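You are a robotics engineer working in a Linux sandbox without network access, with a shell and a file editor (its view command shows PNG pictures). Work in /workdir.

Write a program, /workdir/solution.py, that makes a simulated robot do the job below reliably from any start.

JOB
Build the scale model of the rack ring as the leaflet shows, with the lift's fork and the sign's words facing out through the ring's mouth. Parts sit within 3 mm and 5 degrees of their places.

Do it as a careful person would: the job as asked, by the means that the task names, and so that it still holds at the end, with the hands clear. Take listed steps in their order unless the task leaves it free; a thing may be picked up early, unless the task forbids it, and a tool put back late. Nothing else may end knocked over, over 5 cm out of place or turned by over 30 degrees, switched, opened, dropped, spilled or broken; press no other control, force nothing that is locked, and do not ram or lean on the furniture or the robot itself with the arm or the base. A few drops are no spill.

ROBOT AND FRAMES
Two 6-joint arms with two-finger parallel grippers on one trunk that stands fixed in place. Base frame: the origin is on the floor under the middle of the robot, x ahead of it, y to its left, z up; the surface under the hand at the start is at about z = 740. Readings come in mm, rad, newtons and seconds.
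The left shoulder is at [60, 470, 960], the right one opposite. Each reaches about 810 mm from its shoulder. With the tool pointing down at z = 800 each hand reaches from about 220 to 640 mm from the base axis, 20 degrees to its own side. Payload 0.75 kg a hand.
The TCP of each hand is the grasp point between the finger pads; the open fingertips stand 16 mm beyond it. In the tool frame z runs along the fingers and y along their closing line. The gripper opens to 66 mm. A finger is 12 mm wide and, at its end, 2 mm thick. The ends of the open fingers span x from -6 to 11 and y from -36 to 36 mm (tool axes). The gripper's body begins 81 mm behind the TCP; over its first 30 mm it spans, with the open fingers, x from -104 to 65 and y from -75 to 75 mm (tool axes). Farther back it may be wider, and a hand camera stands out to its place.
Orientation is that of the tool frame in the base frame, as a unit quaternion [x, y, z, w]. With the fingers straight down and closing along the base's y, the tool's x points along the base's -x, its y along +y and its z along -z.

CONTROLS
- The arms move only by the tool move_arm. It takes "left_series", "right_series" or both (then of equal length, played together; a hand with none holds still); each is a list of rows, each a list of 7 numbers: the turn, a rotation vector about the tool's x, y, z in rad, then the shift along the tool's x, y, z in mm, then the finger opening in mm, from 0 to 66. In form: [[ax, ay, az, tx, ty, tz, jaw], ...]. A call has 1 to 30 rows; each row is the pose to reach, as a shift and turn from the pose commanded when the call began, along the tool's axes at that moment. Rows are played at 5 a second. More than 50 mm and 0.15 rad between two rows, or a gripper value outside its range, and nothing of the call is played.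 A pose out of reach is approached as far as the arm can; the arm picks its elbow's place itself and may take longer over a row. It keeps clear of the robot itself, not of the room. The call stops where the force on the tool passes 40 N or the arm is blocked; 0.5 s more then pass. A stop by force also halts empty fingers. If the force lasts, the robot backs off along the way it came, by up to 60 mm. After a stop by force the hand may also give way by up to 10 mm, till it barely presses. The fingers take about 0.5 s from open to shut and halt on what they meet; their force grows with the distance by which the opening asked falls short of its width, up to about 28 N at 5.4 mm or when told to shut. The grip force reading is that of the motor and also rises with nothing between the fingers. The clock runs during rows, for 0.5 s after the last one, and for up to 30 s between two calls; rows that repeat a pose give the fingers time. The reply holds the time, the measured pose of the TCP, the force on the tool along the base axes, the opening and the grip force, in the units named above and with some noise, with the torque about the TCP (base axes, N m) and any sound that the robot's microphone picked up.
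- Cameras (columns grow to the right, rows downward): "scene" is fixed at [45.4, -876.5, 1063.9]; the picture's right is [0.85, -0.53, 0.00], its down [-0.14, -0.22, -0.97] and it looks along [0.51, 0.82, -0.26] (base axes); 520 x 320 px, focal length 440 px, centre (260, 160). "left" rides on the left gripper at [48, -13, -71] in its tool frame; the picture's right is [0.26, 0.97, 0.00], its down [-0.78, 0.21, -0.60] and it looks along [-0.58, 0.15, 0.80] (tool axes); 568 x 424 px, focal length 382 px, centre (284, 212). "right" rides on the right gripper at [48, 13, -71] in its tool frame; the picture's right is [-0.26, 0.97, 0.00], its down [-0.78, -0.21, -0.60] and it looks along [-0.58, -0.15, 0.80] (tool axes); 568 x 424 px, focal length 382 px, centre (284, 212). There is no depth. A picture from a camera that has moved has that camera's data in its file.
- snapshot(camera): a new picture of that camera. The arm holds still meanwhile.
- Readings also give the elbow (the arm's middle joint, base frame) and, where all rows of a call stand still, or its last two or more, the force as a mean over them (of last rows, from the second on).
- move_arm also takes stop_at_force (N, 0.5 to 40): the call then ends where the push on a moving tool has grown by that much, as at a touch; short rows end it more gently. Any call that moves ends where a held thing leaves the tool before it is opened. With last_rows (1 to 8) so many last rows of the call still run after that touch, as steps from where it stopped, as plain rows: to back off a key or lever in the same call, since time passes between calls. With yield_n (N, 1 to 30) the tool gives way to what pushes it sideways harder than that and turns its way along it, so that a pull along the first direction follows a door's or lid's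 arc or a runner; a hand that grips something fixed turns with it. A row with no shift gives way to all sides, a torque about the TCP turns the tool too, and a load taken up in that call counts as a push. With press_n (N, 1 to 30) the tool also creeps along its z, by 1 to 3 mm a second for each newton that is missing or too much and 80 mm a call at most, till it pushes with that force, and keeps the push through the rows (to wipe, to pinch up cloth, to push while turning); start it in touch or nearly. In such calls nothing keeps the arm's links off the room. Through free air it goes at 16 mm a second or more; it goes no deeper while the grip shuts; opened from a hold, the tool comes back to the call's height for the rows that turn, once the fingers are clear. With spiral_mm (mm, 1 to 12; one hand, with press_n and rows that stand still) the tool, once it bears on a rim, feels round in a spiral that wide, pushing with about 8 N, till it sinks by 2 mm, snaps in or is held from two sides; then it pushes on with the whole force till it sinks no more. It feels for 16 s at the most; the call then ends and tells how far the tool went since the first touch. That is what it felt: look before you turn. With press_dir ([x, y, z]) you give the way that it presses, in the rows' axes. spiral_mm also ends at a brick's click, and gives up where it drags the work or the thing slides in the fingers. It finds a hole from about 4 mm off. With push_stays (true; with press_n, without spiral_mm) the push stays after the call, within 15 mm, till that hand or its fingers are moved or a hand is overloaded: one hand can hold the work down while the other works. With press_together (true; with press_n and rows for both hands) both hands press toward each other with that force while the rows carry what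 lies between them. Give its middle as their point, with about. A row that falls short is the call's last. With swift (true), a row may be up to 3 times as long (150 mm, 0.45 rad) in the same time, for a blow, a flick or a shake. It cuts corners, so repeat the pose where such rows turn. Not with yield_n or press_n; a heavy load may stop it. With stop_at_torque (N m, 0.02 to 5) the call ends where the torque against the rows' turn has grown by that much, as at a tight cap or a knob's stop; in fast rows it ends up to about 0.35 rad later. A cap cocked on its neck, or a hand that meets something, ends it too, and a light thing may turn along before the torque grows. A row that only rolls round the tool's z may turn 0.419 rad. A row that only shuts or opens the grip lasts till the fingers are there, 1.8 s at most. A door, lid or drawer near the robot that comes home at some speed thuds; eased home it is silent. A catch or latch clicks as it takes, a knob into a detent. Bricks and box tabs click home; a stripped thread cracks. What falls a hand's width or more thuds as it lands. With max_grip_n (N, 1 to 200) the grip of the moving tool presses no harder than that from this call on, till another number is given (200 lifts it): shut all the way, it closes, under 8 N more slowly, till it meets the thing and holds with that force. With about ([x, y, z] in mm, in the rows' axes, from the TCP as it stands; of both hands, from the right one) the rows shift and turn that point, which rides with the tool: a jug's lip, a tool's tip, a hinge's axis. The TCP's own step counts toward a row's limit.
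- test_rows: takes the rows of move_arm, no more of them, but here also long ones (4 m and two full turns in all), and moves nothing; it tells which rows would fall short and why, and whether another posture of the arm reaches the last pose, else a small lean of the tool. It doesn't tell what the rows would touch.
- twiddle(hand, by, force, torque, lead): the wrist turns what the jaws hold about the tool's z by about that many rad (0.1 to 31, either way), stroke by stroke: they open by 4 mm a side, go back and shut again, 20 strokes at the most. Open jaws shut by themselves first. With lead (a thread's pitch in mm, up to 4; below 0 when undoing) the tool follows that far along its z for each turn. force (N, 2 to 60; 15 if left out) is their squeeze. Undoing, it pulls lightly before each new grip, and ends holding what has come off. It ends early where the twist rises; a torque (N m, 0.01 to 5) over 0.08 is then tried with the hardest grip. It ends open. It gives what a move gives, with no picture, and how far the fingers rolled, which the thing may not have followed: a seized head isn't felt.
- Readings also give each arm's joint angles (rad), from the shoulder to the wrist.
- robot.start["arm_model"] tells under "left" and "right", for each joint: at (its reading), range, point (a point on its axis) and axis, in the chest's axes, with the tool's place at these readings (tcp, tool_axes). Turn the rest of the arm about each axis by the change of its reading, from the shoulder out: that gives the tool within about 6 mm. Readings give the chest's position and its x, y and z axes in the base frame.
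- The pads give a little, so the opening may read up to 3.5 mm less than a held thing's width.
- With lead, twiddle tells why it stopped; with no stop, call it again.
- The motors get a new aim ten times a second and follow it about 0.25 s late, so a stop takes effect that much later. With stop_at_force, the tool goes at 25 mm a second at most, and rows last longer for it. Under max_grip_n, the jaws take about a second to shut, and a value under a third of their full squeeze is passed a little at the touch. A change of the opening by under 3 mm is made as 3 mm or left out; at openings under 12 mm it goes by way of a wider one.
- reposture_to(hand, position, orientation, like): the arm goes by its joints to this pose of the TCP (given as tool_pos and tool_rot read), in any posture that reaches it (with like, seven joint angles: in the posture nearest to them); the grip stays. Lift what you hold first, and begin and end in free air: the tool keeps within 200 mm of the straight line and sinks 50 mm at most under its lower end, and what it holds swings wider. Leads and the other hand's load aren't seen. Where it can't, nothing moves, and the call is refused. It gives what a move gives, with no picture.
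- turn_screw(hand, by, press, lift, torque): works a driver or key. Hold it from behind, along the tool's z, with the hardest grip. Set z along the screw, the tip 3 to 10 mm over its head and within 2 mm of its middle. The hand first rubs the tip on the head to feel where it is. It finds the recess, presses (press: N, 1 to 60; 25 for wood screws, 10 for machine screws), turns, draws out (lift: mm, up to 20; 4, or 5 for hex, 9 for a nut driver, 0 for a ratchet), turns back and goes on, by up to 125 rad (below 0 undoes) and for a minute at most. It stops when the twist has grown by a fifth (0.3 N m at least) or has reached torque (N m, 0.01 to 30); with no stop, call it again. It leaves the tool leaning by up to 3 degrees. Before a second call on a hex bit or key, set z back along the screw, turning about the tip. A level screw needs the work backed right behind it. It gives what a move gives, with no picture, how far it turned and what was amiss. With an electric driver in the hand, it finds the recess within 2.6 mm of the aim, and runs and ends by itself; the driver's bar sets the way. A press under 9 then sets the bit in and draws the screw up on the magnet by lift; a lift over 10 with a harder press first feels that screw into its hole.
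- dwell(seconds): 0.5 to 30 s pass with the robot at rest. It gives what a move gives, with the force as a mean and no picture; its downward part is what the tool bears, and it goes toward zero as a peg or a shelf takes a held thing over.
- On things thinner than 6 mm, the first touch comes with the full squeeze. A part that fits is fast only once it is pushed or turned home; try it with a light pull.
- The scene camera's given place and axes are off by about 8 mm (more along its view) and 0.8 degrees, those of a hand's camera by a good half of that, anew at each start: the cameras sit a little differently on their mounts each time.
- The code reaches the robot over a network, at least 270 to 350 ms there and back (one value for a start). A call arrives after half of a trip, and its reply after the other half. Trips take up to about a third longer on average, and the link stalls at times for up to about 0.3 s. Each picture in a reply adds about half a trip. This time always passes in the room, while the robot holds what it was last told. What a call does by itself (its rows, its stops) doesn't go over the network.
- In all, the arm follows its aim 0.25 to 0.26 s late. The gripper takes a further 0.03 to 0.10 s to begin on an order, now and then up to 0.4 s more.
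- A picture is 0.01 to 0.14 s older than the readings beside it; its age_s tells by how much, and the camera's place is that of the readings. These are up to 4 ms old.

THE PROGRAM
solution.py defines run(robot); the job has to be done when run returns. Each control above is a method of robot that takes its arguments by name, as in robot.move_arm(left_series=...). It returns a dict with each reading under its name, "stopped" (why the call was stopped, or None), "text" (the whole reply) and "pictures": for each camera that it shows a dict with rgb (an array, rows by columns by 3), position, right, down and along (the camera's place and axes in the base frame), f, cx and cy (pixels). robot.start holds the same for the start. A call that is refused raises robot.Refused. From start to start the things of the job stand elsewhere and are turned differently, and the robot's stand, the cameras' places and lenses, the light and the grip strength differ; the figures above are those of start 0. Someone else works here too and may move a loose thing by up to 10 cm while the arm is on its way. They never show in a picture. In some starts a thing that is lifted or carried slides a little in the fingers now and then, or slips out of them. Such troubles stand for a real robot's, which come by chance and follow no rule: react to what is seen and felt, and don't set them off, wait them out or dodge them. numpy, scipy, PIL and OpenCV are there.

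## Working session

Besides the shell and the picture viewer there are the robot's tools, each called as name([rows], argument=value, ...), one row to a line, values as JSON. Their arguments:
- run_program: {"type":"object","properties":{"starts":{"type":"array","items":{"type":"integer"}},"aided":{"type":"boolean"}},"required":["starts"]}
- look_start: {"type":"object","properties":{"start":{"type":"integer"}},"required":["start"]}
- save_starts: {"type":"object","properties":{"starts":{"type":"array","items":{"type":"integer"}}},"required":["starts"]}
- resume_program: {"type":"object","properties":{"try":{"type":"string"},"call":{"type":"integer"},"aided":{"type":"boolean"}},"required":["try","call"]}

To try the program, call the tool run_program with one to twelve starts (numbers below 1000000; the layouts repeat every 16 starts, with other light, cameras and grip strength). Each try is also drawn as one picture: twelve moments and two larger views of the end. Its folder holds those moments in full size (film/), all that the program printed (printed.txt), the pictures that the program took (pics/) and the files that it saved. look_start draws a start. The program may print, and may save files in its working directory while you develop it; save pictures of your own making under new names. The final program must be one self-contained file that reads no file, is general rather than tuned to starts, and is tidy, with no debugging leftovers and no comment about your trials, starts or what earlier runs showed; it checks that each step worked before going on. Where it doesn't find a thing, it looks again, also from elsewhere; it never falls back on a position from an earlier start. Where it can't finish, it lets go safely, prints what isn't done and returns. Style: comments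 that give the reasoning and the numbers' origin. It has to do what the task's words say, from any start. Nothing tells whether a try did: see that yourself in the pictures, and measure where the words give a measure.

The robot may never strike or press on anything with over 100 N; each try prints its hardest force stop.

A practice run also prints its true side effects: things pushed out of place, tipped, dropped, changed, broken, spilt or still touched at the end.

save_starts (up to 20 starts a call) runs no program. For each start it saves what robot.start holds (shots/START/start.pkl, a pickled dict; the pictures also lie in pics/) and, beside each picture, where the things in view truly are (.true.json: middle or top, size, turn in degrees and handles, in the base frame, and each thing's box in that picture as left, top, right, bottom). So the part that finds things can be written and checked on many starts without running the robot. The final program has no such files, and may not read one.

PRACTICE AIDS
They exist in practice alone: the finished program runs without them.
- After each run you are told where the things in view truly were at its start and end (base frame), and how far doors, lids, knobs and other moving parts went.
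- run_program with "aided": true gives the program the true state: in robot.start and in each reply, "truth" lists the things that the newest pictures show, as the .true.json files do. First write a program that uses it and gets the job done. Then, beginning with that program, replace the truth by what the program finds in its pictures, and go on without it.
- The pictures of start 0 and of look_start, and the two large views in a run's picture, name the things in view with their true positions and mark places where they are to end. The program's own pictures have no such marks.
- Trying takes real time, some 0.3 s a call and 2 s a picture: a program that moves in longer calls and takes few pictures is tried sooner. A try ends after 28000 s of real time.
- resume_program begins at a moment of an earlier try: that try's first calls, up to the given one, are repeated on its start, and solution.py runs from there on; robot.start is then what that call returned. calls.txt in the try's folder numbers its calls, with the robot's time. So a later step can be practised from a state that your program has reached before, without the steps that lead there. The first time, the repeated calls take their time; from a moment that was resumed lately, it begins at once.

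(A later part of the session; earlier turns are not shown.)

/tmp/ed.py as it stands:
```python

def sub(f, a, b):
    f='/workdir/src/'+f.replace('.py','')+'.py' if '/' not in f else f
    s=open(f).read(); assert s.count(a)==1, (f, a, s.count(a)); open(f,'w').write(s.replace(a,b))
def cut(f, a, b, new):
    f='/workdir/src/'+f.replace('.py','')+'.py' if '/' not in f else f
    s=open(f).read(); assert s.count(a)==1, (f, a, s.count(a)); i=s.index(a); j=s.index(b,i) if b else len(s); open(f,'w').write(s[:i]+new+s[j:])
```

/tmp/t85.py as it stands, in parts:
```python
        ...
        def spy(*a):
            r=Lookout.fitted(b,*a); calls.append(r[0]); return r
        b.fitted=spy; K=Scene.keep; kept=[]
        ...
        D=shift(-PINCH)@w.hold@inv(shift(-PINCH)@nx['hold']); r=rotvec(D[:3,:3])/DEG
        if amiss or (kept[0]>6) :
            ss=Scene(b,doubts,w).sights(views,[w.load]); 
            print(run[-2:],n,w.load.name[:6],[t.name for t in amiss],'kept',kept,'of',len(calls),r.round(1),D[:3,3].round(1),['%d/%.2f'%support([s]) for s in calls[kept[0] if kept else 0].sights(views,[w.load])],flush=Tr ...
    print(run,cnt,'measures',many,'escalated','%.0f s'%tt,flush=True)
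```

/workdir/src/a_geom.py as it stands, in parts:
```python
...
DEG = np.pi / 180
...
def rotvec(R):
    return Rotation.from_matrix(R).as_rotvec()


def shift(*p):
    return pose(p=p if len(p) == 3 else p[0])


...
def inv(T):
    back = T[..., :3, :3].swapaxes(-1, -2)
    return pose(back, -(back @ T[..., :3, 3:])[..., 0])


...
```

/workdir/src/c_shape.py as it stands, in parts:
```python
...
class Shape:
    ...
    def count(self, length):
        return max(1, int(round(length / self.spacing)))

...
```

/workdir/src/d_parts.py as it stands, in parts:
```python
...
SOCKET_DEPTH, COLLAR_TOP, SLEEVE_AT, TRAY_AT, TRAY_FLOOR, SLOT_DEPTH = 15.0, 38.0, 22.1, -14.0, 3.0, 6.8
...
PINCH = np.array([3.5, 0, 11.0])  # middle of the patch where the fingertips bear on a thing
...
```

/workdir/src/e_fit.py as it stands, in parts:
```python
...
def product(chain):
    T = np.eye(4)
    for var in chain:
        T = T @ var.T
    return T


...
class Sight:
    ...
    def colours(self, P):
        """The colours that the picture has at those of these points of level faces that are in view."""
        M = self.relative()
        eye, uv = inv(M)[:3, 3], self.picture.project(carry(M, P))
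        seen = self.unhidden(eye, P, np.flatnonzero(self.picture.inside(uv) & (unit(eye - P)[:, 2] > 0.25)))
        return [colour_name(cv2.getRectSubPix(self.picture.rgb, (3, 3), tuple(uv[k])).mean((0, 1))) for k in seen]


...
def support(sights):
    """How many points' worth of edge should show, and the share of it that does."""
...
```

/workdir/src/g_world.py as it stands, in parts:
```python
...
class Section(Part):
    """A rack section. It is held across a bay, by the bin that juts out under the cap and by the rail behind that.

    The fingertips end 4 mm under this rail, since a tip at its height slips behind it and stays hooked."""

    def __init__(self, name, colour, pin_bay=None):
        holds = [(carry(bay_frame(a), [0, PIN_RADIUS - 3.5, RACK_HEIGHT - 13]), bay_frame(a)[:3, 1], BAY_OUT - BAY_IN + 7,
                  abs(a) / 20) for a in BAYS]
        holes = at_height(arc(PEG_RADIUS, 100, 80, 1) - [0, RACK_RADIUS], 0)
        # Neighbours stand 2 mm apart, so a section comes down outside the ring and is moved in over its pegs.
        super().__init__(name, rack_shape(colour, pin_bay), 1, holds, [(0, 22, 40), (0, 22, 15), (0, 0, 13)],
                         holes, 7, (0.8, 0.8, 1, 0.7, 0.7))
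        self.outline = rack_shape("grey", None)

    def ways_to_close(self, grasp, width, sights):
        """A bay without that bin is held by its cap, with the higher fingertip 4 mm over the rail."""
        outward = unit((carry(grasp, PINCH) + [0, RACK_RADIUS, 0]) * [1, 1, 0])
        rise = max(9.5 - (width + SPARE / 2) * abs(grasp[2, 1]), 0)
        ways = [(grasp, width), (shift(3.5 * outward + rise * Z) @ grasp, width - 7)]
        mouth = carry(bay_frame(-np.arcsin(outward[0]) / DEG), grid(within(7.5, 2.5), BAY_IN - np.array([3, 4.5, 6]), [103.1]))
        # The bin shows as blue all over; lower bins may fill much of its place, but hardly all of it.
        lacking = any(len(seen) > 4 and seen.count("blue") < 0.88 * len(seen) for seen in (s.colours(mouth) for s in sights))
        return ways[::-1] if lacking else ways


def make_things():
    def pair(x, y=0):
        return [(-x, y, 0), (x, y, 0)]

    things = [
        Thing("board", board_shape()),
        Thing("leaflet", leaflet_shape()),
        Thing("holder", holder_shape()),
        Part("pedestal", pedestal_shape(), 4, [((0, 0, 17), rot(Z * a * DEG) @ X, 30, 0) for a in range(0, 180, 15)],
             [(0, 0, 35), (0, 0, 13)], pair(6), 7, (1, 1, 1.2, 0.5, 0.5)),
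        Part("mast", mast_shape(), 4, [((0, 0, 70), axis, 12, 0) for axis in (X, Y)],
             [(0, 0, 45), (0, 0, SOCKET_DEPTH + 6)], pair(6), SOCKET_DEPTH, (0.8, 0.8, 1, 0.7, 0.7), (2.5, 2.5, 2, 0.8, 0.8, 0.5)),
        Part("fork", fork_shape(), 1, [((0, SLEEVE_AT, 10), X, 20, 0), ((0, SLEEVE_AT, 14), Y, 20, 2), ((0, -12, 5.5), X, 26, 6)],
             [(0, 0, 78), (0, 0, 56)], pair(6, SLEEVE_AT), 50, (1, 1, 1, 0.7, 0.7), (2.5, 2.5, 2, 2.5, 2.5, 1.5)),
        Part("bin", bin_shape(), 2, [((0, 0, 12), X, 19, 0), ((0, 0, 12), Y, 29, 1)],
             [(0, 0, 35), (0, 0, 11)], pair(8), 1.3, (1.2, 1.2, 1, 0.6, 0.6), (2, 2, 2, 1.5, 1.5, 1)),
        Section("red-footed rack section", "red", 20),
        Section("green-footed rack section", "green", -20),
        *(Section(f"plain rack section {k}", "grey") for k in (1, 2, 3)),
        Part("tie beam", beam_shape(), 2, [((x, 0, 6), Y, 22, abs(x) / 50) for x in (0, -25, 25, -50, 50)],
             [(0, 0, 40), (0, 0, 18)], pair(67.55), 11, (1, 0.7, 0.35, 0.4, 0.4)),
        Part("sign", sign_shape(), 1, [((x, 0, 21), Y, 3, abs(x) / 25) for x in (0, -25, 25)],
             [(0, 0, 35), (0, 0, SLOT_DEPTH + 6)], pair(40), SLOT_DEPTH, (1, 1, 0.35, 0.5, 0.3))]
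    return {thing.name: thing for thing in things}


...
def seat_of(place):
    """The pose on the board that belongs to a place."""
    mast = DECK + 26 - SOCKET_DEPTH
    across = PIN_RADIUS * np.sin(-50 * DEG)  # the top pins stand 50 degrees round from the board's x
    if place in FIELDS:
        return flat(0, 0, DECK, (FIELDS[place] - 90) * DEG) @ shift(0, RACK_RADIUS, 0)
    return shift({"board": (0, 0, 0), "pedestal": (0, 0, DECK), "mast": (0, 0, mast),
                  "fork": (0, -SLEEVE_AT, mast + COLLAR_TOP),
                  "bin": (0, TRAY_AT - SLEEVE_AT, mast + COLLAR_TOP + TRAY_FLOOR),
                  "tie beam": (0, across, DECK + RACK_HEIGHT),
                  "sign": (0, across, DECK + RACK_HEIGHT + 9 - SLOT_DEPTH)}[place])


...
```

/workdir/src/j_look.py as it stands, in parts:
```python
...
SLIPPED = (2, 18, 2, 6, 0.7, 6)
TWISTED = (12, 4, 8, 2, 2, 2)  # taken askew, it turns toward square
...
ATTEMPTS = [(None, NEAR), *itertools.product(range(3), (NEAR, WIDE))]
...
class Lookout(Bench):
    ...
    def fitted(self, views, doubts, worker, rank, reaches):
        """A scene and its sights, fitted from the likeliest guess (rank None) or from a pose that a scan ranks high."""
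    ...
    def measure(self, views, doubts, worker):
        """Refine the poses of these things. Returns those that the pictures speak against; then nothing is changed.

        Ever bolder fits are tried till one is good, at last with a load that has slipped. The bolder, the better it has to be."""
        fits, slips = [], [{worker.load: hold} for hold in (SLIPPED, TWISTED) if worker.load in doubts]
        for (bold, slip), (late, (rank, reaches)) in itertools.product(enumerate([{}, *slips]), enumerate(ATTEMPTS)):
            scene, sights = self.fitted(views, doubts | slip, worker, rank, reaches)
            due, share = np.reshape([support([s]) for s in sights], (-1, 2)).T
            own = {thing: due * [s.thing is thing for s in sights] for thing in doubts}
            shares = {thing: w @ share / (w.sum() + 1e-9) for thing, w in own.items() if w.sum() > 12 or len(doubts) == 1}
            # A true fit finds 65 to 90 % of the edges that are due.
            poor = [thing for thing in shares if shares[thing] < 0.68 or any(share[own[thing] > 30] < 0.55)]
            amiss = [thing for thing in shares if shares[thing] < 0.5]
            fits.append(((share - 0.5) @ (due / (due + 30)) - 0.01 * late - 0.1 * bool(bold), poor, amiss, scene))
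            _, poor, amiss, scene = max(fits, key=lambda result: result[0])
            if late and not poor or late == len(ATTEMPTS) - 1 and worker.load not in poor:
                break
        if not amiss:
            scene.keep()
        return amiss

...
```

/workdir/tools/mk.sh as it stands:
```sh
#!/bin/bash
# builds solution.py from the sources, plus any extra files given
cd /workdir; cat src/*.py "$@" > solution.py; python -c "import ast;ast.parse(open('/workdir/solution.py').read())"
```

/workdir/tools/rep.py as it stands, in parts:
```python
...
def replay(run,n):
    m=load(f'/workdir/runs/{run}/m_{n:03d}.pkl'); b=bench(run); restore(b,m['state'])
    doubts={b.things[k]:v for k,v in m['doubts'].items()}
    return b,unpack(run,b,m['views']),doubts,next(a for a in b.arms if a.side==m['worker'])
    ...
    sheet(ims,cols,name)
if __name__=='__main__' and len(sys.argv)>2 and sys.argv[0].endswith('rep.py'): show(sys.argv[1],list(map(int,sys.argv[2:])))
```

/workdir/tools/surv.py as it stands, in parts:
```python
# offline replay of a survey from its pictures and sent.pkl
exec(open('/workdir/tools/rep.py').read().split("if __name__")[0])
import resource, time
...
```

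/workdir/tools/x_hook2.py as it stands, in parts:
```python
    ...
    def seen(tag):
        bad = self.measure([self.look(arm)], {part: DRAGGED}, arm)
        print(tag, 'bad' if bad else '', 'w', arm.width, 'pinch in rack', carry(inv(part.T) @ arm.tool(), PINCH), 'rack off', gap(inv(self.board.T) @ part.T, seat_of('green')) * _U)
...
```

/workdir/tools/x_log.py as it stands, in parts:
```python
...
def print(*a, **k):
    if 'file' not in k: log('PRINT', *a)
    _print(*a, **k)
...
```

```bash
cd /workdir; export OMP_NUM_THREADS=1 OPENBLAS_NUM_THREADS=1; cat > /tmp/t86.py <<'E'
exec(open('/workdir/tools/rep.py').read().split("if __name__")[0])
run=sys.argv[1]
for n in map(int,sys.argv[2:]):
    b,views,doubts,w=replay(run,n)
    for name,hold in (('base',doubts[w.load]),('SLIP',SLIPPED),('TWIST',TWISTED)):
        for rank,reaches in ATTEMPTS[:5]:
            sc,ss=b.fitted(views,doubts|{w.load:hold},w,rank,reaches)
            D=shift(-PINCH)@product(sc.chains[w.load])@inv(shift(-PINCH)@w.hold)
            print(n,name,rank,len(reaches),(rotvec(D[:3,:3])/DEG).round(1),D[:3,3].round(1),['%d/%.2f'%support([s]) for s in ss])
E
python /tmp/t86.py 043_start52 69; python /tmp/t86.py 043_start48 95; grep -E "\] m9[3-9] |lowered|home_in" runs/043_start48/log.txt | awk '/m93 /{f=1} /m99 /{f=0} f' | cut -c1-200
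```

```text
69 base None 3 [ 0.4 -0.   0.2] [-0.1 -0.   0.2] ['149/0.85', '136/0.71', '128/0.78', '166/0.68']
69 base 0 3 [ 0.5 -0.   0.3] [-0.1 -0.   0.2] ['149/0.85', '136/0.70', '128/0.78', '166/0.69']
69 base 0 5 [ 0.3 -0.1  0.2] [-0.1 -0.   0.2] ['149/0.85', '136/0.71', '128/0.78', '165/0.68']
69 base 1 3 [0.5 0.  0.3] [-0.1 -0.   0.2] ['149/0.85', '136/0.70', '129/0.77', '166/0.69']
69 base 1 5 [ 0.3 -0.1  0.2] [-0.1 -0.   0.2] ['149/0.85', '136/0.71', '127/0.78', '166/0.67']
69 SLIP None 3 [ 0.4 -0.   0.2] [-0.1 -0.   0.2] ['149/0.85', '136/0.71', '128/0.78', '166/0.68']
69 SLIP 0 3 [ 0.5 -0.   0.3] [-0.1 -0.   0.2] ['149/0.85', '136/0.70', '129/0.77', '166/0.69']
69 SLIP 0 5 [ 0.4 -0.1  0.2] [-0.1 -0.   0.2] ['149/0.85', '136/0.71', '128/0.78', '165/0.68']
69 SLIP 1 3 [0.5 0.  0.3] [-0.1 -0.   0.2] ['150/0.85', '136/0.70', '129/0.77', '166/0.69']
69 SLIP 1 5 [ 0.2 -0.1  0.1] [-0.1  0.   0.1] ['148/0.84', '136/0.70', '126/0.78', '166/0.66']
69 TWIST None 3 [ 0.4 -0.   0.2] [-0.1 -0.   0.2] ['149/0.85', '136/0.71', '128/0.78', '166/0.68']
69 TWIST 0 3 [ 3.7 -0.2  2.2] [-0.2 -0.6  0.2] ['159/0.85', '130/0.82', '112/0.86', '185/0.85']
69 TWIST 0 5 [ 3.7 -0.2  2.2] [-0.2 -0.6  0.2] ['159/0.85', '130/0.82', '112/0.86', '185/0.85']
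69 TWIST 1 3 [0.5 0.  0.3] [-0.1 -0.   0.2] ['150/0.85', '136/0.70', '129/0.77', '166/0.69']
69 TWIST 1 5 [ 3.7 -0.2  2.2] [-0.2 -0.6  0.2] ['159/0.85', '130/0.82', '112/0.86', '185/0.85']
95 base None 3 [-1.2 -0.1  1.2] [ 0.3 -0.3  1.5] ['58/0.74', '194/0.48']
95 base 0 3 [-0.9 -0.4  1.7] [0.9 0.1 1.1] ['58/0.74', '189/0.58']
95 base 0 5 [-1.9 -0.2  2.1] [1.  0.4 0.9] ['58/0.74', '188/0.63']
95 base 1 3 [-0.8 -0.5  1.6] [0.9 0.1 1.2] ['58/0.74', '190/0.57']
95 base 1 5 [-1.9 -0.2  2.1] [1.  0.4 0.9] ['58/0.74', '188/0.63']
95 SLIP None 3 [-1.3 -0.1  1.2] [ 0.3 -0.2  1.5] ['58/0.74', '193/0.48']
95 SLIP 0 3 [-1.3 -0.2  1.1] [ 0.3 -0.3  1.7] ['58/0.74', '192/0.48']
95 SLIP 0 5 [-2.  -0.1  2.1] [1.  0.4 0.8] ['58/0.74', '188/0.64']
95 SLIP 1 3 [-0.8 -0.5  1.6] [0.9 0.1 1.2] ['58/0.74', '190/0.57']
95 SLIP 1 5 [-2.  -0.1  2.1] [1.  0.4 0.8] ['58/0.74', '188/0.64']
95 TWIST None 3 [-1.3 -0.1  1.2] [ 0.3 -0.2  1.5] ['58/0.74', '193/0.48']
95 TWIST 0 3 [-2.1 -0.1  2.2] [1.  0.4 0.9] ['58/0.74', '188/0.64']
95 TWIST 0 5 [-2.  -0.1  2.2] [1.1 0.4 0.8] ['58/0.74', '188/0.64']
95 TWIST 1 3 [-5.1 -0.3  2.7] [0.6 0.7 1.3] ['55/0.78', '198/0.78']
95 TWIST 1 5 [-5.2 -0.3  2.7] [0.6 0.7 1.3] ['55/0.78', '198/0.78']
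[690 1129s] m93  green-fo 181/0.77 186/0.82 [ 0.02 -0.02  0.12 -0.13  0.2   0.22]
[697 1138s]   home_in depth 0 True creeps 4 off [-0.28 -0.09 -0.1  -0.83 -0.44 -0.14]
[701 1144s] m94  green-fo 194/0.74 [ 0.17 -0.14 -0.66 -0.22  0.33  0.21]
[706 1173s] m95  board 58/0.74 [ 0.16  0.07 -0.12  2.92 -1.06 -0.44] | green-fo 188/0.63 [ 1.3   2.22 -1.21 -4.33  1.85 -1.17]
[713 1184s] m96  board 105/0.22 58/0.77 [ 0.11  0.1   0.02 -0.74 -0.9   0.83] | green-fo 144/0.26 189/0.68 [ 0.92  1.94  0.21 -3.7   1.69  0.31]
[719 1191s] m97  board 142/0.65 36/0.76 [-0.31 -0.29 -0.14 -1.37  0.13  0.33] | green-fo 216/0.69 198/0.77 [ 0.59  1.02  0.46 -1.45  1.32 -0.25]
[726 1199s] m98  board 137/0.58 36/0.79 [-0.06 -0.02  0.22  0.35  0.39  0.53] | green-fo 201/0.57 198/0.76 [ 0.02  0.05 -0.03 -0.09  0.02  0.01]
[734 1209s]   home_in depth 2.5 True creeps 8 off [-0.07 -0.03 -0.77 -0.05  0.34 -3.09]
[738 1213s]   lowered to 0.037934517588610106
```

```bash
cd /workdir; export OMP_NUM_THREADS=1 OPENBLAS_NUM_THREADS=1; python - <<'E'
exec(open('/tmp/ed.py').read())
cut('j_look','        Ever bolder fits','        if not amiss:','''        Ever bolder fits are tried till one is good. A load is also fitted as if it had slipped, which must fit clearly better."""
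        fits = []
        for slip in [{}] + [{worker.load: hold} for hold in (SLIPPED, TWISTED) if worker.load in doubts]:
            for late in range(bool(slip), len(ATTEMPTS)):
                scene, sights = self.fitted(views, doubts | slip, worker, *ATTEMPTS[late])
                due, share = np.reshape([support([s]) for s in sights], (-1, 2)).T
                own = {thing: due * [s.thing is thing for s in sights] for thing in doubts}
                shares = {thing: w @ share / (w.sum() + 1e-9) for thing, w in own.items() if w.sum() > 12 or len(doubts) == 1}
                good = min(shares.values(), default=1) > 0.68 and all(share[due > 30] > 0.55)  # a true fit finds 65 to 90 %
                amiss = [thing for thing in shares if shares[thing] < 0.5]
                fits.append(((share - 0.5) @ (due / (due + 30)) - 0.01 * late - 0.1 * bool(slip), good, amiss, scene))
                _, good, amiss, scene = max(fits, key=lambda result: result[0])
                if good and late:
                    break
''')
s=open('/tmp/t85.py').read().replace("calls.append(r[0]); return r","calls.append(r[0]); r[0].bold=a[1][w.load] is not doubts[w.load]; return r").replace("(kept[0]>6)","calls[kept[0]].bold").replace("if kept else 0].sights(views,[w.load])]","if kept else 0].sights(views,[w.load])],'was',['%d/%.2f'%support([s]) for s in calls[1].sights(views,[w.load])]")
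open('/tmp/t85.py','w').write(s)
E
(python /tmp/t85.py 043_start52 043_start48 043_start49 043_start50 042_start34 042_start36 > /tmp/o1.txt 2>&1 &); python /tmp/t85.py 043_start51 043_start53 043_start54 043_start55 042_start39 042_start46 > /tmp/o2.txt 2>&1; sleep 45; cat /tmp/o1.txt /tmp/o2.txt
```

```text
Still running in the background as job /tmp/bash_jobs.1000/afad55529a1f (pid 374).
```

```bash
sleep 30; cat /tmp/o1.txt /tmp/o2.txt; pgrep -f t85
```

```text
52 68 plain  [] kept [3] of 4 [ 3.  -0.3  1.7] [-0.1 -0.5  0. ] ['130/0.79', '180/0.85'] was ['132/0.70', '164/0.69']
52 69 plain  [] kept [3] of 4 [ 3.3 -0.2  1.9] [-0.1 -0.6 -0. ] ['130/0.82', '185/0.85'] was ['136/0.70', '166/0.69']
52 70 plain  [] kept [3] of 4 [ 3.3 -0.3  1.9] [-0.1 -0.6  0.1] ['132/0.81', '185/0.84'] was ['134/0.72', '166/0.68']
52 71 plain  [] kept [3] of 4 [ 3.1 -0.4  1.8] [-0.1 -0.5  0. ] ['133/0.80', '185/0.84'] was ['138/0.71', '169/0.68']
52 72 plain  [] kept [3] of 4 [ 3.  -0.5  1.8] [-0.1 -0.5  0. ] ['133/0.80', '186/0.85'] was ['137/0.69', '169/0.69']
52 73 plain  [] kept [3] of 4 [ 2.9 -0.5  1.7] [-0.1 -0.5  0. ] ['136/0.79', '186/0.84'] was ['135/0.69', '171/0.67']
52 74 plain  [] kept [3] of 4 [ 3.2 -0.4  1.9] [-0.1 -0.6 -0. ] ['130/0.80', '186/0.84'] was ['131/0.69', '170/0.67']
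52 76 plain  [] kept [3] of 4 [ 3.2 -0.8  2.1] [-0.1 -0.6 -0. ] ['187/0.84'] was ['169/0.68']
043_start52 57 measures 7 escalated 108 s
48 95 green- [] kept [15] of 16 [-3.2 -0.2  0.6] [-0.4  0.3  0.5] ['198/0.78'] was ['189/0.58']
48 96 green- [] kept [3] of 4 [-1.2 -0.3 -0. ] [-0.4 -0.1  0.5] ['142/0.75', '196/0.78'] was ['141/0.38', '189/0.67']
043_start48 48 measures 6 escalated 124 s
043_start49 52 measures 2 escalated 90 s
043_start50 56 measures 3 escalated 118 s
34 136 sign [] kept [13] of 14 [-6.7  4.3 -4.4] [-3.7  0.9 -0.4] ['88/0.73', '89/0.81'] was ['91/0.50', '61/0.79']
34 137 sign [] kept [16] of 17 [-6.6  2.8 -4.5] [-3.9  0.8  0.7] ['79/0.77', '90/0.81'] was ['83/0.54', '97/0.79']
34 144 sign [] kept [15] of 16 [-6.5  4.1 -4.8] [-1.5  0.8  1.1] ['79/0.81', '89/0.82'] was ['82/0.55', '97/0.83']
34 154 sign [] kept [8] of 10 [-6.1  3.1 -4.9] [-0.8  0.8 -0.9] ['87/0.71', '89/0.81'] was ['90/0.46', '94/0.83']
34 165 sign [] kept [14] of 19 [-0.9  3.4  0.8] [8.2 5.6 0.5] ['87/0.46', '51/0.71'] was ['96/0.31', '57/0.47']
34 166 sign [] kept [14] of 19 [-1.   3.1  1. ] [8.2 5.4 1.9] ['90/0.49', '60/0.65'] was ['94/0.30', '58/0.26']
34 168 sign [] kept [16] of 17 [-0.3 -4.9  0.9] [-2.4  3.9  2.4] ['50/0.79'] was ['47/0.55']
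34 171 sign ['sign'] kept [] of 19 [-0.  0.  0.] [ 51.5  67.  -71.6] ['29/0.02'] was ['28/0.02']
34 172 sign ['sign'] kept [] of 19 [-0.  0.  0.] [ 51.5  67.  -71.6] ['29/0.00'] was ['29/0.00']
34 173 sign ['sign'] kept [] of 19 [-0.  0.  0.] [ 51.5  67.  -71.6] ['29/0.01'] was ['27/0.04']
34 174 sign ['sign'] kept [] of 19 [-0.  0.  0.] [ 51.5  67.  -71.6] ['28/0.04'] was ['29/0.02']
34 175 sign ['sign'] kept [] of 19 [-0.  0.  0.] [ 51.5  67.  -71.6] ['30/0.00'] was ['31/0.00']
042_start34 92 measures 17 escalated 206 s
043_start51 46 measures 7 escalated 109 s
043_start53 45 measures 3 escalated 94 s
043_start54 45 measures 1 escalated 76 s
043_start55 52 measures 6 escalated 145 s
042_start39 50 measures 4 escalated 98 s
042_start46 50 measures 1 escalated 66 s
378
```

```bash
cd /workdir; pkill -f t85; python - <<'E'
exec(open('/tmp/ed.py').read())
cut('g_world','        lacking = any(','\n\ndef make_things','''        shares = [seen.count("blue") / len(seen) for seen in (s.colours(mouth) for s in sights) if len(seen) > 4]
        return ways if min(shares, default=0) > 0.88 else ways[::-1]  # in doubt, the higher grasp does less harm
''')
sub('g_world','''    The fingertips end 4 mm under this rail, since a tip at its height slips behind it and stays hooked."""''','''    The fingertips end between this rail and the shelf below it, 3 to 4 mm from either."""''')
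sub('g_world','''"bin": (0, TRAY_AT - SLEEVE_AT, mast + COLLAR_TOP + TRAY_FLOOR),''','''"bin": (0, TRAY_AT - SLEEVE_AT + 0.6, mast + COLLAR_TOP + TRAY_FLOOR),  # it settles 0.6 mm down the sagging tray''')
E
sed -n '/^class Section/,/^def make_things/p' src/g_world.py | tail -14; tools/mk.sh tools/x_log.py; mkdir -p keep/src_056; cp src/* keep/src_056/
```

```text
        self.outline = rack_shape("grey", None)

    def ways_to_close(self, grasp, width, sights):
        """A bay without that bin is held by its cap, with the higher fingertip 4 mm over the rail."""
        outward = unit((carry(grasp, PINCH) + [0, RACK_RADIUS, 0]) * [1, 1, 0])
        rise = max(9.5 - (width + SPARE / 2) * abs(grasp[2, 1]), 0)
        ways = [(grasp, width), (shift(3.5 * outward + rise * Z) @ grasp, width - 7)]
        mouth = carry(bay_frame(-np.arcsin(outward[0]) / DEG), grid(within(7.5, 2.5), BAY_IN - np.array([3, 4.5, 6]), [103.1]))
        # The bin shows as blue all over; lower bins may fill much of its place, but hardly all of it.
        shares = [seen.count("blue") / len(seen) for seen in (s.colours(mouth) for s in sights) if len(seen) > 4]
        return ways if min(shares, default=0) > 0.88 else ways[::-1]  # in doubt, the higher grasp does less harm


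def make_things():
```

run_program(starts=[56,57,58,59,60,61,62,63])

```text
start 56: the program ran to its end; ended at 1508 s after 910 calls; force stops 0; side effects: none; picture: runs/056_start56/film.png
truly, at the start (base frame, mm): model board middle [487.0, -18.0, 750.0], turned -92.0 degrees; red footed rack section middle [545.0, 445.0, 800.0], turned -159.0 degrees; rack section middle [397.0, 240.0, 794.0], turned -106.0 degrees; rack section middle [546.0, 252.0, 794.0], turned -110.0 degrees; rack section middle [735.0, 231.0, 794.0], turned -93.0 degrees; green footed rack section middle [564.0, -516.0, 800.0], turned 2.0 degrees; model pedestal middle [540.0, -376.0, 753.0], turned 26.0 degrees; model lift mast middle [557.0, -230.0, 788.0], turned -90.0 degrees; model lift fork middle [383.0, -385.0, 749.0], turned -76.0 degrees; model bin middle [484.0, -275.0, 748.0], turned -5.0 degrees; model tie beam middle [674.0, -448.0, 744.0], turned 93.0 degrees; model sign middle [619.0, -230.0, 760.0], turned -90.0 degrees
truly, at the end (base frame, mm): model board middle [487.0, -18.0, 750.0], turned -92.0 degrees; red footed rack section middle [441.0, 70.0, 812.0], turned 27.0 degrees; rack section middle [534.0, -107.0, 806.0], turned -153.0 degrees; rack section middle [587.0, -22.0, 806.0], turned -93.0 degrees; rack section middle [541.0, 66.0, 806.0], turned -32.0 degrees; green footed rack section middle [434.0, -103.0, 812.0], turned 148.0 degrees; model pedestal middle [488.0, -18.0, 765.0], turned 88.0 degrees; model lift mast middle [486.0, -18.0, 807.0], turned -92.0 degrees; model lift fork middle [464.0, -17.0, 809.0], turned -92.0 degrees; model bin middle [450.0, -17.0, 809.0], turned 88.0 degrees; model tie beam middle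 [407.0, -14.0, 864.0], turned 88.0 degrees; model sign middle [407.0, -13.0, 878.0], turned -93.0 degrees
Trouble: the fork isn't where it was.
The model is built.

start 57: the program ran to its end; ended at 1424 s after 787 calls; force stops 0; side effects: none; picture: runs/056_start57/film.png
truly, at the start (base frame, mm): model board middle [443.0, -12.0, 750.0], turned -90.0 degrees; red footed rack section middle [324.0, 468.0, 800.0], turned -155.0 degrees; rack section middle [269.0, 215.0, 794.0], turned 133.0 degrees; rack section middle [387.0, 261.0, 794.0], turned -93.0 degrees; rack section middle [534.0, 312.0, 794.0], turned -72.0 degrees; green footed rack section middle [573.0, -426.0, 800.0], turned 59.0 degrees; model pedestal middle [320.0, -290.0, 753.0], turned 176.0 degrees; model lift mast middle [457.0, -230.0, 788.0], turned -90.0 degrees; model lift fork middle [608.0, -294.0, 749.0], turned 145.0 degrees; model bin middle [311.0, -198.0, 748.0], turned -121.0 degrees; model tie beam middle [367.0, -445.0, 744.0], turned 72.0 degrees; model sign middle [519.0, -230.0, 760.0], turned -90.0 degrees; leaflet middle [705.0, 24.0, 873.0], turned -92.0 degrees
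truly, at the end (base frame, mm): model board middle [443.0, -12.0, 750.0], turned -90.0 degrees; red footed rack section middle [393.0, 75.0, 812.0], turned 29.0 degrees; rack section middle [493.0, 75.0, 806.0], turned -30.0 degrees; rack section middle [493.0, -98.0, 806.0], turned -150.0 degrees; rack section middle [543.0, -12.0, 806.0], turned -90.0 degrees; green footed rack section middle [393.0, -98.0, 812.0], turned 150.0 degrees; model pedestal middle [444.0, -12.0, 765.0], turned -90.0 degrees; model lift mast middle [442.0, -12.0, 807.0], turned -90.0 degrees; model lift fork middle [420.0, -12.0, 809.0], turned -90.0 degrees; model bin middle [406.0, -13.0, 809.0], turned -89.0 degrees; model tie beam middle [363.0, -11.0, 864.0], turned 90.0 degrees; model sign middle [364.0, -10.0, 878.0], turned -90.0 degrees
The model is built.

start 58: the program ran to its end; ended at 1573 s after 840 calls; force stops 0; side effects: none; picture: runs/056_start58/film.png
truly, at the start (base frame, mm): model board middle [510.0, -50.0, 750.0], turned -90.0 degrees; red footed rack section middle [394.0, 338.0, 800.0], turned -94.0 degrees; rack section middle [342.0, 188.0, 794.0], turned -31.0 degrees; rack section middle [603.0, 371.0, 794.0], turned -84.0 degrees; rack section middle [537.0, 224.0, 794.0], turned -154.0 degrees; green footed rack section middle [674.0, -399.0, 800.0], turned 44.0 degrees; model pedestal middle [353.0, -330.0, 753.0], turned 113.0 degrees; model lift mast middle [557.0, -280.0, 788.0], turned -90.0 degrees; model lift fork middle [390.0, -250.0, 749.0], turned -130.0 degrees; model bin middle [462.0, -281.0, 748.0], turned -153.0 degrees; model tie beam middle [439.0, -461.0, 744.0], turned 77.0 degrees; model sign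 middle [619.0, -280.0, 760.0], turned -90.0 degrees
truly, at the end (base frame, mm): model board middle [510.0, -50.0, 750.0], turned -90.0 degrees; red footed rack section middle [460.0, 37.0, 812.0], turned 30.0 degrees; rack section middle [560.0, -137.0, 806.0], turned -149.0 degrees; rack section middle [610.0, -50.0, 806.0], turned -90.0 degrees; rack section middle [561.0, 37.0, 806.0], turned -30.0 degrees; green footed rack section middle [461.0, -137.0, 812.0], turned 149.0 degrees; model pedestal middle [510.0, -50.0, 765.0], turned 89.0 degrees; model lift mast middle [509.0, -50.0, 807.0], turned -91.0 degrees; model lift fork middle [487.0, -50.0, 809.0], turned -91.0 degrees; model bin middle [471.0, -49.0, 809.0], turned -90.0 degrees; model tie beam middle [431.0, -49.0, 864.0], turned 90.0 degrees; model sign middle [431.0, -49.0, 878.0], turned -89.0 degrees
The model is built.

start 59: the program ran to its end; ended at 1389 s after 794 calls; force stops 0; side effects: none; picture: runs/056_start59/film.png
truly, at the start (base frame, mm): model board middle [439.0, 6.0, 750.0], turned -85.0 degrees; red footed rack section middle [620.0, 352.0, 800.0], turned 61.0 degrees; rack section middle [291.0, 262.0, 794.0], turned -93.0 degrees; rack section middle [329.0, 414.0, 794.0], turned -13.0 degrees; rack section middle [443.0, 275.0, 794.0], turned -2.0 degrees; green footed rack section middle [474.0, -411.0, 800.0], turned -96.0 degrees; model pedestal middle [375.0, -191.0, 753.0], turned 155.0 degrees; model lift mast middle [457.0, -230.0, 788.0], turned -90.0 degrees; model lift fork middle [651.0, -395.0, 749.0], turned -150.0 degrees; model bin middle [296.0, -255.0, 748.0], turned -154.0 degrees; model tie beam middle [332.0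, -461.0, 744.0], turned -41.0 degrees; model sign middle [519.0, -230.0, 760.0], turned -90.0 degrees; leaflet middle [708.0, -85.0, 873.0], turned -90.0 degrees
truly, at the end (base frame, mm): model board middle [439.0, 7.0, 750.0], turned -85.0 degrees; red footed rack section middle [383.0, 89.0, 812.0], turned 34.0 degrees; rack section middle [497.0, -76.0, 806.0], turned -146.0 degrees; rack section middle [482.0, 97.0, 806.0], turned -25.0 degrees; rack section middle [539.0, 14.0, 806.0], turned -85.0 degrees; green footed rack section middle [396.0, -83.0, 812.0], turned 155.0 degrees; model pedestal middle [439.0, 7.0, 765.0], turned -175.0 degrees; model lift fork middle [416.0, 5.0, 809.0], turned -85.0 degrees; model bin middle [402.0, 3.0, 809.0], turned -85.0 degrees; model tie beam middle [360.0, 1.0, 864.0], turned -86.0 degrees; model sign middle [360.0, 2.0, 878.0], turned -86.0 degrees
The model is built.

start 60: the program ran to its end; ended at 1544 s after 858 calls; force stops 0; side effects: none; picture: runs/056_start60/film.png
truly, at the start (base frame, mm): model board middle [481.0, -101.0, 750.0], turned -96.0 degrees; red footed rack section middle [482.0, 314.0, 800.0], turned 138.0 degrees; rack section middle [379.0, 168.0, 794.0], turned -67.0 degrees; rack section middle [496.0, 162.0, 794.0], turned -88.0 degrees; rack section middle [640.0, 168.0, 794.0], turned 93.0 degrees; green footed rack section middle [705.0, -437.0, 800.0], turned -106.0 degrees; model pedestal middle [352.0, -317.0, 753.0], turned 64.0 degrees; model lift mast middle [557.0, -330.0, 788.0], turned -90.0 degrees; model lift fork middle [565.0, -447.0, 749.0], turned -160.0 degrees; model bin middle [429.0, -346.0, 748.0], turned 125.0 degrees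; model tie beam middle [558.0, -539.0, 744.0], turned -9.0 degrees; model sign middle [619.0, -330.0, 760.0], turned -90.0 degrees
truly, at the end (base frame, mm): model board middle [481.0, -101.0, 750.0], turned -96.0 degrees; red footed rack section middle [441.0, -9.0, 812.0], turned 24.0 degrees; rack section middle [522.0, -193.0, 806.0], turned -156.0 degrees; rack section middle [581.0, -112.0, 806.0], turned -97.0 degrees; rack section middle [540.0, -20.0, 806.0], turned -36.0 degrees; green footed rack section middle [421.0, -181.0, 812.0], turned 145.0 degrees; model pedestal middle [481.0, -101.0, 765.0], turned -6.0 degrees; model lift mast middle [480.0, -101.0, 807.0], turned -96.0 degrees; model lift fork middle [458.0, -99.0, 809.0], turned -96.0 degrees; model bin middle [444.0, -97.0, 809.0], turned -96.0 degrees; model tie beam middle [401.0, -92.0, 864.0], turned 83.0 degrees; model sign middle [401.0, -92.0, 878.0], turned -98.0 degrees
Trouble: not as expected: board.
The model is built.

start 61: the program ran to its end; ended at 1392 s after 814 calls; force stops 0; side effects: none; picture: runs/056_start61/film.png
truly, at the start (base frame, mm): model board middle [453.0, -14.0, 750.0], turned -95.0 degrees; red footed rack section middle [436.0, 440.0, 800.0], turned -163.0 degrees; rack section middle [302.0, 361.0, 794.0], turned 68.0 degrees; rack section middle [416.0, 271.0, 794.0], turned -97.0 degrees; rack section middle [557.0, 229.0, 794.0], turned 22.0 degrees; green footed rack section middle [640.0, -381.0, 800.0], turned -35.0 degrees; model pedestal middle [446.0, -289.0, 753.0], turned 169.0 degrees; model lift mast middle [507.0, -230.0, 788.0], turned -90.0 degrees; model lift fork middle [362.0, -205.0, 749.0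], turned 111.0 degrees; model bin middle [264.0, -94.0, 748.0], turned 177.0 degrees; model tie beam middle [374.0, -419.0, 744.0], turned -88.0 degrees; model sign middle [569.0, -230.0, 760.0], turned -90.0 degrees
truly, at the end (base frame, mm): model board middle [453.0, -13.0, 750.0], turned -95.0 degrees; red footed rack section middle [410.0, 77.0, 812.0], turned 25.0 degrees; rack section middle [510.0, 69.0, 806.0], turned -35.0 degrees; rack section middle [496.0, -104.0, 806.0], turned -154.0 degrees; rack section middle [553.0, -22.0, 806.0], turned -94.0 degrees; green footed rack section middle [396.0, -96.0, 812.0], turned 145.0 degrees; model pedestal middle [453.0, -13.0, 765.0], turned 176.0 degrees; model lift mast middle [452.0, -13.0, 807.0], turned -94.0 degrees; model lift fork middle [430.0, -11.0, 809.0], turned -94.0 degrees; model bin middle [416.0, -11.0, 809.0], turned -94.0 degrees; model tie beam middle [372.0, -6.0, 864.0], turned -95.0 degrees; model sign middle [373.0, -6.0, 878.0], turned -95.0 degrees
The model is built.

start 62: the program ran to its end; ended at 1758 s after 977 calls; force stops 0; side effects: none; picture: runs/056_start62/film.png
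truly, at the start (base frame, mm): model board middle [522.0, -103.0, 750.0], turned -93.0 degrees; red footed rack section middle [531.0, 318.0, 800.0], turned -155.0 degrees; rack section middle [399.0, 131.0, 794.0], turned 120.0 degrees; rack section middle [520.0, 159.0, 794.0], turned -107.0 degrees; rack section middle [652.0, 232.0, 794.0], turned -90.0 degrees; green footed rack section middle [663.0, -535.0, 800.0], turned -14.0 degrees; model pedestal middle [357.0, -353.0, 753.0], turned -57.0 degrees; model lift mast middle [557.0, -330.0, 788.0], turned -90.0 degrees; model lift fork middle [723.0, -445.0, 749.0], turned -2.0 degrees; model bin middle [493.0, -315.0, 748.0], turned 3.0 degrees; model tie beam middle [487.0, -552.0, 744.0], turned -89.0 degrees; model sign middle [619.0, -330.0, 760.0], turned -90.0 degrees
truly, at the end (base frame, mm): model board middle [522.0, -103.0, 750.0], turned -93.0 degrees; red footed rack section middle [478.0, -13.0, 812.0], turned 27.0 degrees; rack section middle [622.0, -109.0, 806.0], turned -93.0 degrees; rack section middle [568.0, -193.0, 806.0], turned -153.0 degrees; rack section middle [577.0, -20.0, 806.0], turned -34.0 degrees; green footed rack section middle [468.0, -187.0, 812.0], turned 146.0 degrees; model pedestal middle [522.0, -103.0, 765.0], turned -3.0 degrees; model lift mast middle [521.0, -103.0, 807.0], turned -93.0 degrees; model lift fork middle [499.0, -103.0, 809.0], turned -93.0 degrees; model bin middle [485.0, -102.0, 809.0], turned 86.0 degrees; model tie beam middle [443.0, -97.0, 864.0], turned -93.0 degrees; model sign middle [443.0, -97.0, 878.0], turned -93.0 degrees
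Trouble: the left arm was stopped: stopped in row 9 (left hand): the held thing left the tool; the commanded pose is now the measured one.
The model is built.

start 63: the program ran to its end; ended at 1530 s after 843 calls; force stops 0; side effects: none; picture: runs/056_start63/film.png
truly, at the start (base frame, mm): model board middle [435.0, 97.0, 750.0], turned -89.0 degrees; red footed rack section middle [485.0, 559.0, 800.0], turned -50.0 degrees; rack section middle [429.0, 349.0, 794.0], turned -19.0 degrees; rack section middle [334.0, 507.0, 794.0], turned -112.0 degrees; rack section middle [585.0, 330.0, 794.0], turned -174.0 degrees; green footed rack section middle [463.0, -420.0, 800.0], turned 95.0 degrees; model pedestal middle [461.0, -218.0, 753.0], turned 29.0 degrees; model lift mast middle [507.0, -130.0, 788.0], turned -90.0 degrees; model lift fork middle [298.0, -133.0, 749.0], turned -144.0 degrees; model bin middle [434.0, -117.0, 748.0], turned 65.0 degrees; model tie beam middle [370.0, -150.0, 744.0], turned 85.0 degrees; model sign middle [569.0, -130.0, 760.0], turned -90.0 degrees; leaflet middle [761.0, -37.0, 873.0], turned -110.0 degrees
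truly, at the end (base frame, mm): model board middle [435.0, 97.0, 750.0], turned -89.0 degrees; red footed rack section middle [383.0, 183.0, 812.0], turned 31.0 degrees; rack section middle [535.0, 99.0, 806.0], turned -88.0 degrees; rack section middle [487.0, 12.0, 806.0], turned -149.0 degrees; rack section middle [484.0, 185.0, 806.0], turned -29.0 degrees; green footed rack section middle [387.0, 9.0, 812.0], turned 150.0 degrees; model pedestal middle [435.0, 97.0, 765.0], turned 91.0 degrees; model lift mast middle [434.0, 97.0, 807.0], turned -89.0 degrees; model lift fork middle [412.0, 97.0, 809.0], turned -89.0 degrees; model bin middle [397.0, 97.0, 809.0], turned 91.0 degrees; model tie beam middle [355.0, 97.0, 864.0], turned 91.0 degrees; model sign middle [355.0, 98.0, 878.0], turned -89.0 degrees
The model is built.
```

```bash
cd /workdir; ls; ls runs | tail -20; wc -l src/*; cat tools/mk.sh
```

```text
data
keep
pics
runs
shots
solution.py
src
start0
tools
view
044_start49
045_start49
046_start49
047_start49
048_start49
049_start49
050_start49
051_start49
052_start49
053_start49
054_start49
055_start49
056_start56
056_start57
056_start58
056_start59
056_start60
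056_start61
056_start62
056_start63
    97 src/a_geom.py
    94 src/b_kin.py
   130 src/c_shape.py
   186 src/d_parts.py
   315 src/e_fit.py
    59 src/f_find.py
   192 src/g_world.py
   199 src/h_arm.py
   145 src/i_bench.py
   389 src/j_look.py
   152 src/k_plan.py
   397 src/l_build.py
  2355 total
#!/bin/bash
# builds solution.py from the sources, plus any extra files given
cd /workdir; cat src/*.py "$@" > solution.py; python -c "import ast;ast.parse(open('/workdir/solution.py').read())"
```

```bash
cd /workdir; grep -E "ADVANCE|PICK|SITS|PRINT|AMISS|lowered|HEARD|STOPPED|END|SET DOWN|READ SIGN|False" runs/056_start62/log.txt | cut -c1-200 | head -120
```

```text
[91 217s] ======== ADVANCE pedestal
[91 217s] PICK pedestal right cost 0.6 lean 23 at [ 355.67 -353.38  739.54] spot None
[146 296s]   lowered to 0.4586759150136004
[152 303s] SITS pedestal True [-0.04 -0.51 -0.51  0.01  0.26  0.04]
[152 303s] ======== ADVANCE mast
[152 303s] PICK mast right cost 0.8 lean 23 at [ 556.22 -331.07  744.57] spot None
[201 377s]   lowered to -0.18895620231205612
[207 384s] SITS pedestal True [ 1.34 -1.15  0.65  0.18  1.02 -0.08]
[207 384s] SITS mast True [-0.01 -0.01  0.7  -0.37  0.58  0.18]
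[207 384s] ======== ADVANCE fork
[207 384s] PICK fork right cost 10.7 lean 30 at [ 724.46 -448.56  739.36] spot [ 420. -120.  752.]
[227 415s] SET DOWN fork [400. -60. 752.]
[236 438s]   lowered to 0.33763293232971137
[238 442s] ======== ADVANCE fork
[238 442s] PICK fork right cost 2.1 lean 23 at [401.71 -58.94 752.  ] spot None
[298 548s]   lowered to 0.35657936224492914
[304 555s] SITS mast True [ 2.39 -0.17  0.1   0.64  0.14  0.45]
[304 555s] SITS fork True [ 4.63  0.02  0.72  0.77 -0.83 -1.27]
[304 555s] ======== ADVANCE bin
[304 555s] PICK bin right cost 1.4 lean 23 at [ 492.87 -318.83  737.01] spot None
[358 635s] SITS fork True [ 4.05 -0.84  0.46  1.23 -0.99 -0.97]
[358 635s] SITS bin False [-6.01  1.77  0.73  0.55 -2.98 -5.11]
[365 651s] SITS fork True [ 4.25 -0.77  0.52  1.2  -1.05 -1.13]
[365 651s] SITS bin True [ 4.85 -0.26  0.03  1.06 -0.75 -3.58]
[365 651s] ======== ADVANCE right
[365 651s] PICK plain rack section 3 left cost 6.5 lean 30 at [519.34 158.23 740.32] spot [420. -60. 752.]
[381 685s] SET DOWN plain rack section 3 [420. -60. 752.]
[389 704s]   lowered to 0.6647332206889587
[393 710s] ======== ADVANCE right
[393 710s] PICK plain rack section 3 right cost 0.5 lean 23 at [422.73 -61.26 752.44] spot None
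[446 808s]   lowered to 0.16815732797942928
[457 820s] SITS plain rack section 3 True [ 0.42 -0.57 -0.36  0.93  0.32  0.42]
[457 820s] ======== ADVANCE back
[457 820s] PICK plain rack section 1 left cost 9.6 lean 0 at [398.69 130.33 739.98] spot [400. 120. 740.]
[472 845s] SET DOWN plain rack section 1 [440. 120. 740.]
[479 860s]   lowered to 0.07898989936779799
[483 866s] ======== ADVANCE back
[483 866s] PICK plain rack section 1 right cost 4.2 lean 38 at [440.51 120.37 740.02] spot None
[536 993s]   lowered to 0.4388899237383157
[544 1002s] SITS plain rack section 1 True [ 0.36 -0.02  0.61 -0.1   0.88  0.24]
[544 1002s] ======== ADVANCE left
[544 1002s] PICK plain rack section 2 left cost 4.8 lean 45 at [648.8  231.21 741.27] spot None
[579 1054s] STOPPED move_arm clock: 1054.2
[580 1055s] PRINT Trouble: the left arm was stopped: stopped in row 9 (left hand): the held thing left the tool; the commanded pose is now the measured one.
[594 1082s] ======== ADVANCE left
[594 1082s] PICK plain rack section 2 left cost 3.8 lean 45 at [651.22 133.27 740.79] spot None
[655 1176s]   home_in depth 2.5 False creeps 6 off [-0.4  -0.81  0.34  1.02  0.29  2.97]
[674 1197s]   lowered to 1.1367004760819555
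[682 1206s] SITS plain rack section 2 True [ 0.08 -0.06 -0.21  1.39  0.34  0.4 ]
[682 1206s] ======== ADVANCE red
[682 1206s] PICK red-footed rack section left cost 7.0 lean 23 at [529.33 317.08 739.47] spot [420. -20. 752.]
[700 1233s] SET DOWN red-footed rack section [420.   0. 752.]
[707 1250s]   lowered to 0.3884539564747911
[711 1256s] ======== ADVANCE red
[711 1256s] PICK red-footed rack section right cost 1.2 lean 30 at [421.31  -0.1  752.3 ] spot None
[763 1344s]   lowered to 0.5937559436176798
[771 1353s] SITS red-footed rack section True [-0.21 -0.09 -0.1  -0.13  0.05  0.75]
[771 1353s] ======== ADVANCE green
[771 1353s] PICK green-footed rack section right cost 1.2 lean 15 at [ 661.98 -535.97  739.95] spot None
[823 1442s]   lowered to 1.5543131110672448
[834 1454s] SITS green-footed rack section True [ 0.12 -0.01 -0.21  0.15  0.07  0.54]
[834 1454s] ======== ADVANCE tie beam
[834 1454s] PICK tie beam right cost 0.3 lean 15 at [ 485.85 -553.45  739.89] spot None
[889 1601s]   lowered to -0.7658855072041888
[895 1608s] SITS red-footed rack section True [ 0.62 -0.58 -0.33  0.36  0.13  0.56]
[895 1608s] SITS green-footed rack section True [ 0.42 -0.22 -0.52  0.03  0.97  0.39]
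[895 1608s] SITS tie beam True [-0.02 -0.38  0.21 -1.    0.75 -0.31]
[895 1608s] ======== ADVANCE sign
[898 1617s] READ SIGN True -90
[898 1617s] PICK sign right cost 1.0 lean 15 at [ 618.35 -331.41  744.14] spot None
[948 1696s]   lowered to -0.1736564557835436
[954 1703s] SITS tie beam True [ 1.45 -0.14  0.3  -1.01  1.75  0.02]
[954 1703s] SITS sign True [ 0.22  1.03 -0.12 -1.94  1.58 -0.97]
[960 1712s] SITS mast True [2.71 0.04 0.81 0.52 0.55 0.61]
[960 1712s] SITS fork True [ 4.46  0.48  0.16  0.78 -0.92 -0.9 ]
[960 1712s] SITS bin True [ 6.14 -2.43  2.69  0.88 -0.63 -3.  ]
[966 1730s] SITS plain rack section 3 True [-0.08  0.19 -0.24  0.3   0.67 -0.25]
[966 1730s] SITS plain rack section 1 True [-0.22  0.23  0.82 -0.01  0.05  0.03]
[966 1730s] SITS plain rack section 2 True [-0.24  0.31 -0.2   0.32 -0.21  0.52]
[972 1741s] SITS red-footed rack section True [-0.08  0.11 -0.05 -0.86 -0.86  0.11]
[972 1741s] SITS green-footed rack section True [ 0.2  -0.35 -0.73  0.14  0.55  0.73]
[972 1741s] SITS tie beam True [-0.11 -0.2   0.46 -1.35  0.6   0.5 ]
[972 1741s] SITS sign True [-0.37  0.01  0.76 -2.39  0.15  0.27]
[975 1747s] READ SIGN True -94
[975 1747s] PRINT The model is built.
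[977 1758s] END real 2287 s 221 pictures
```

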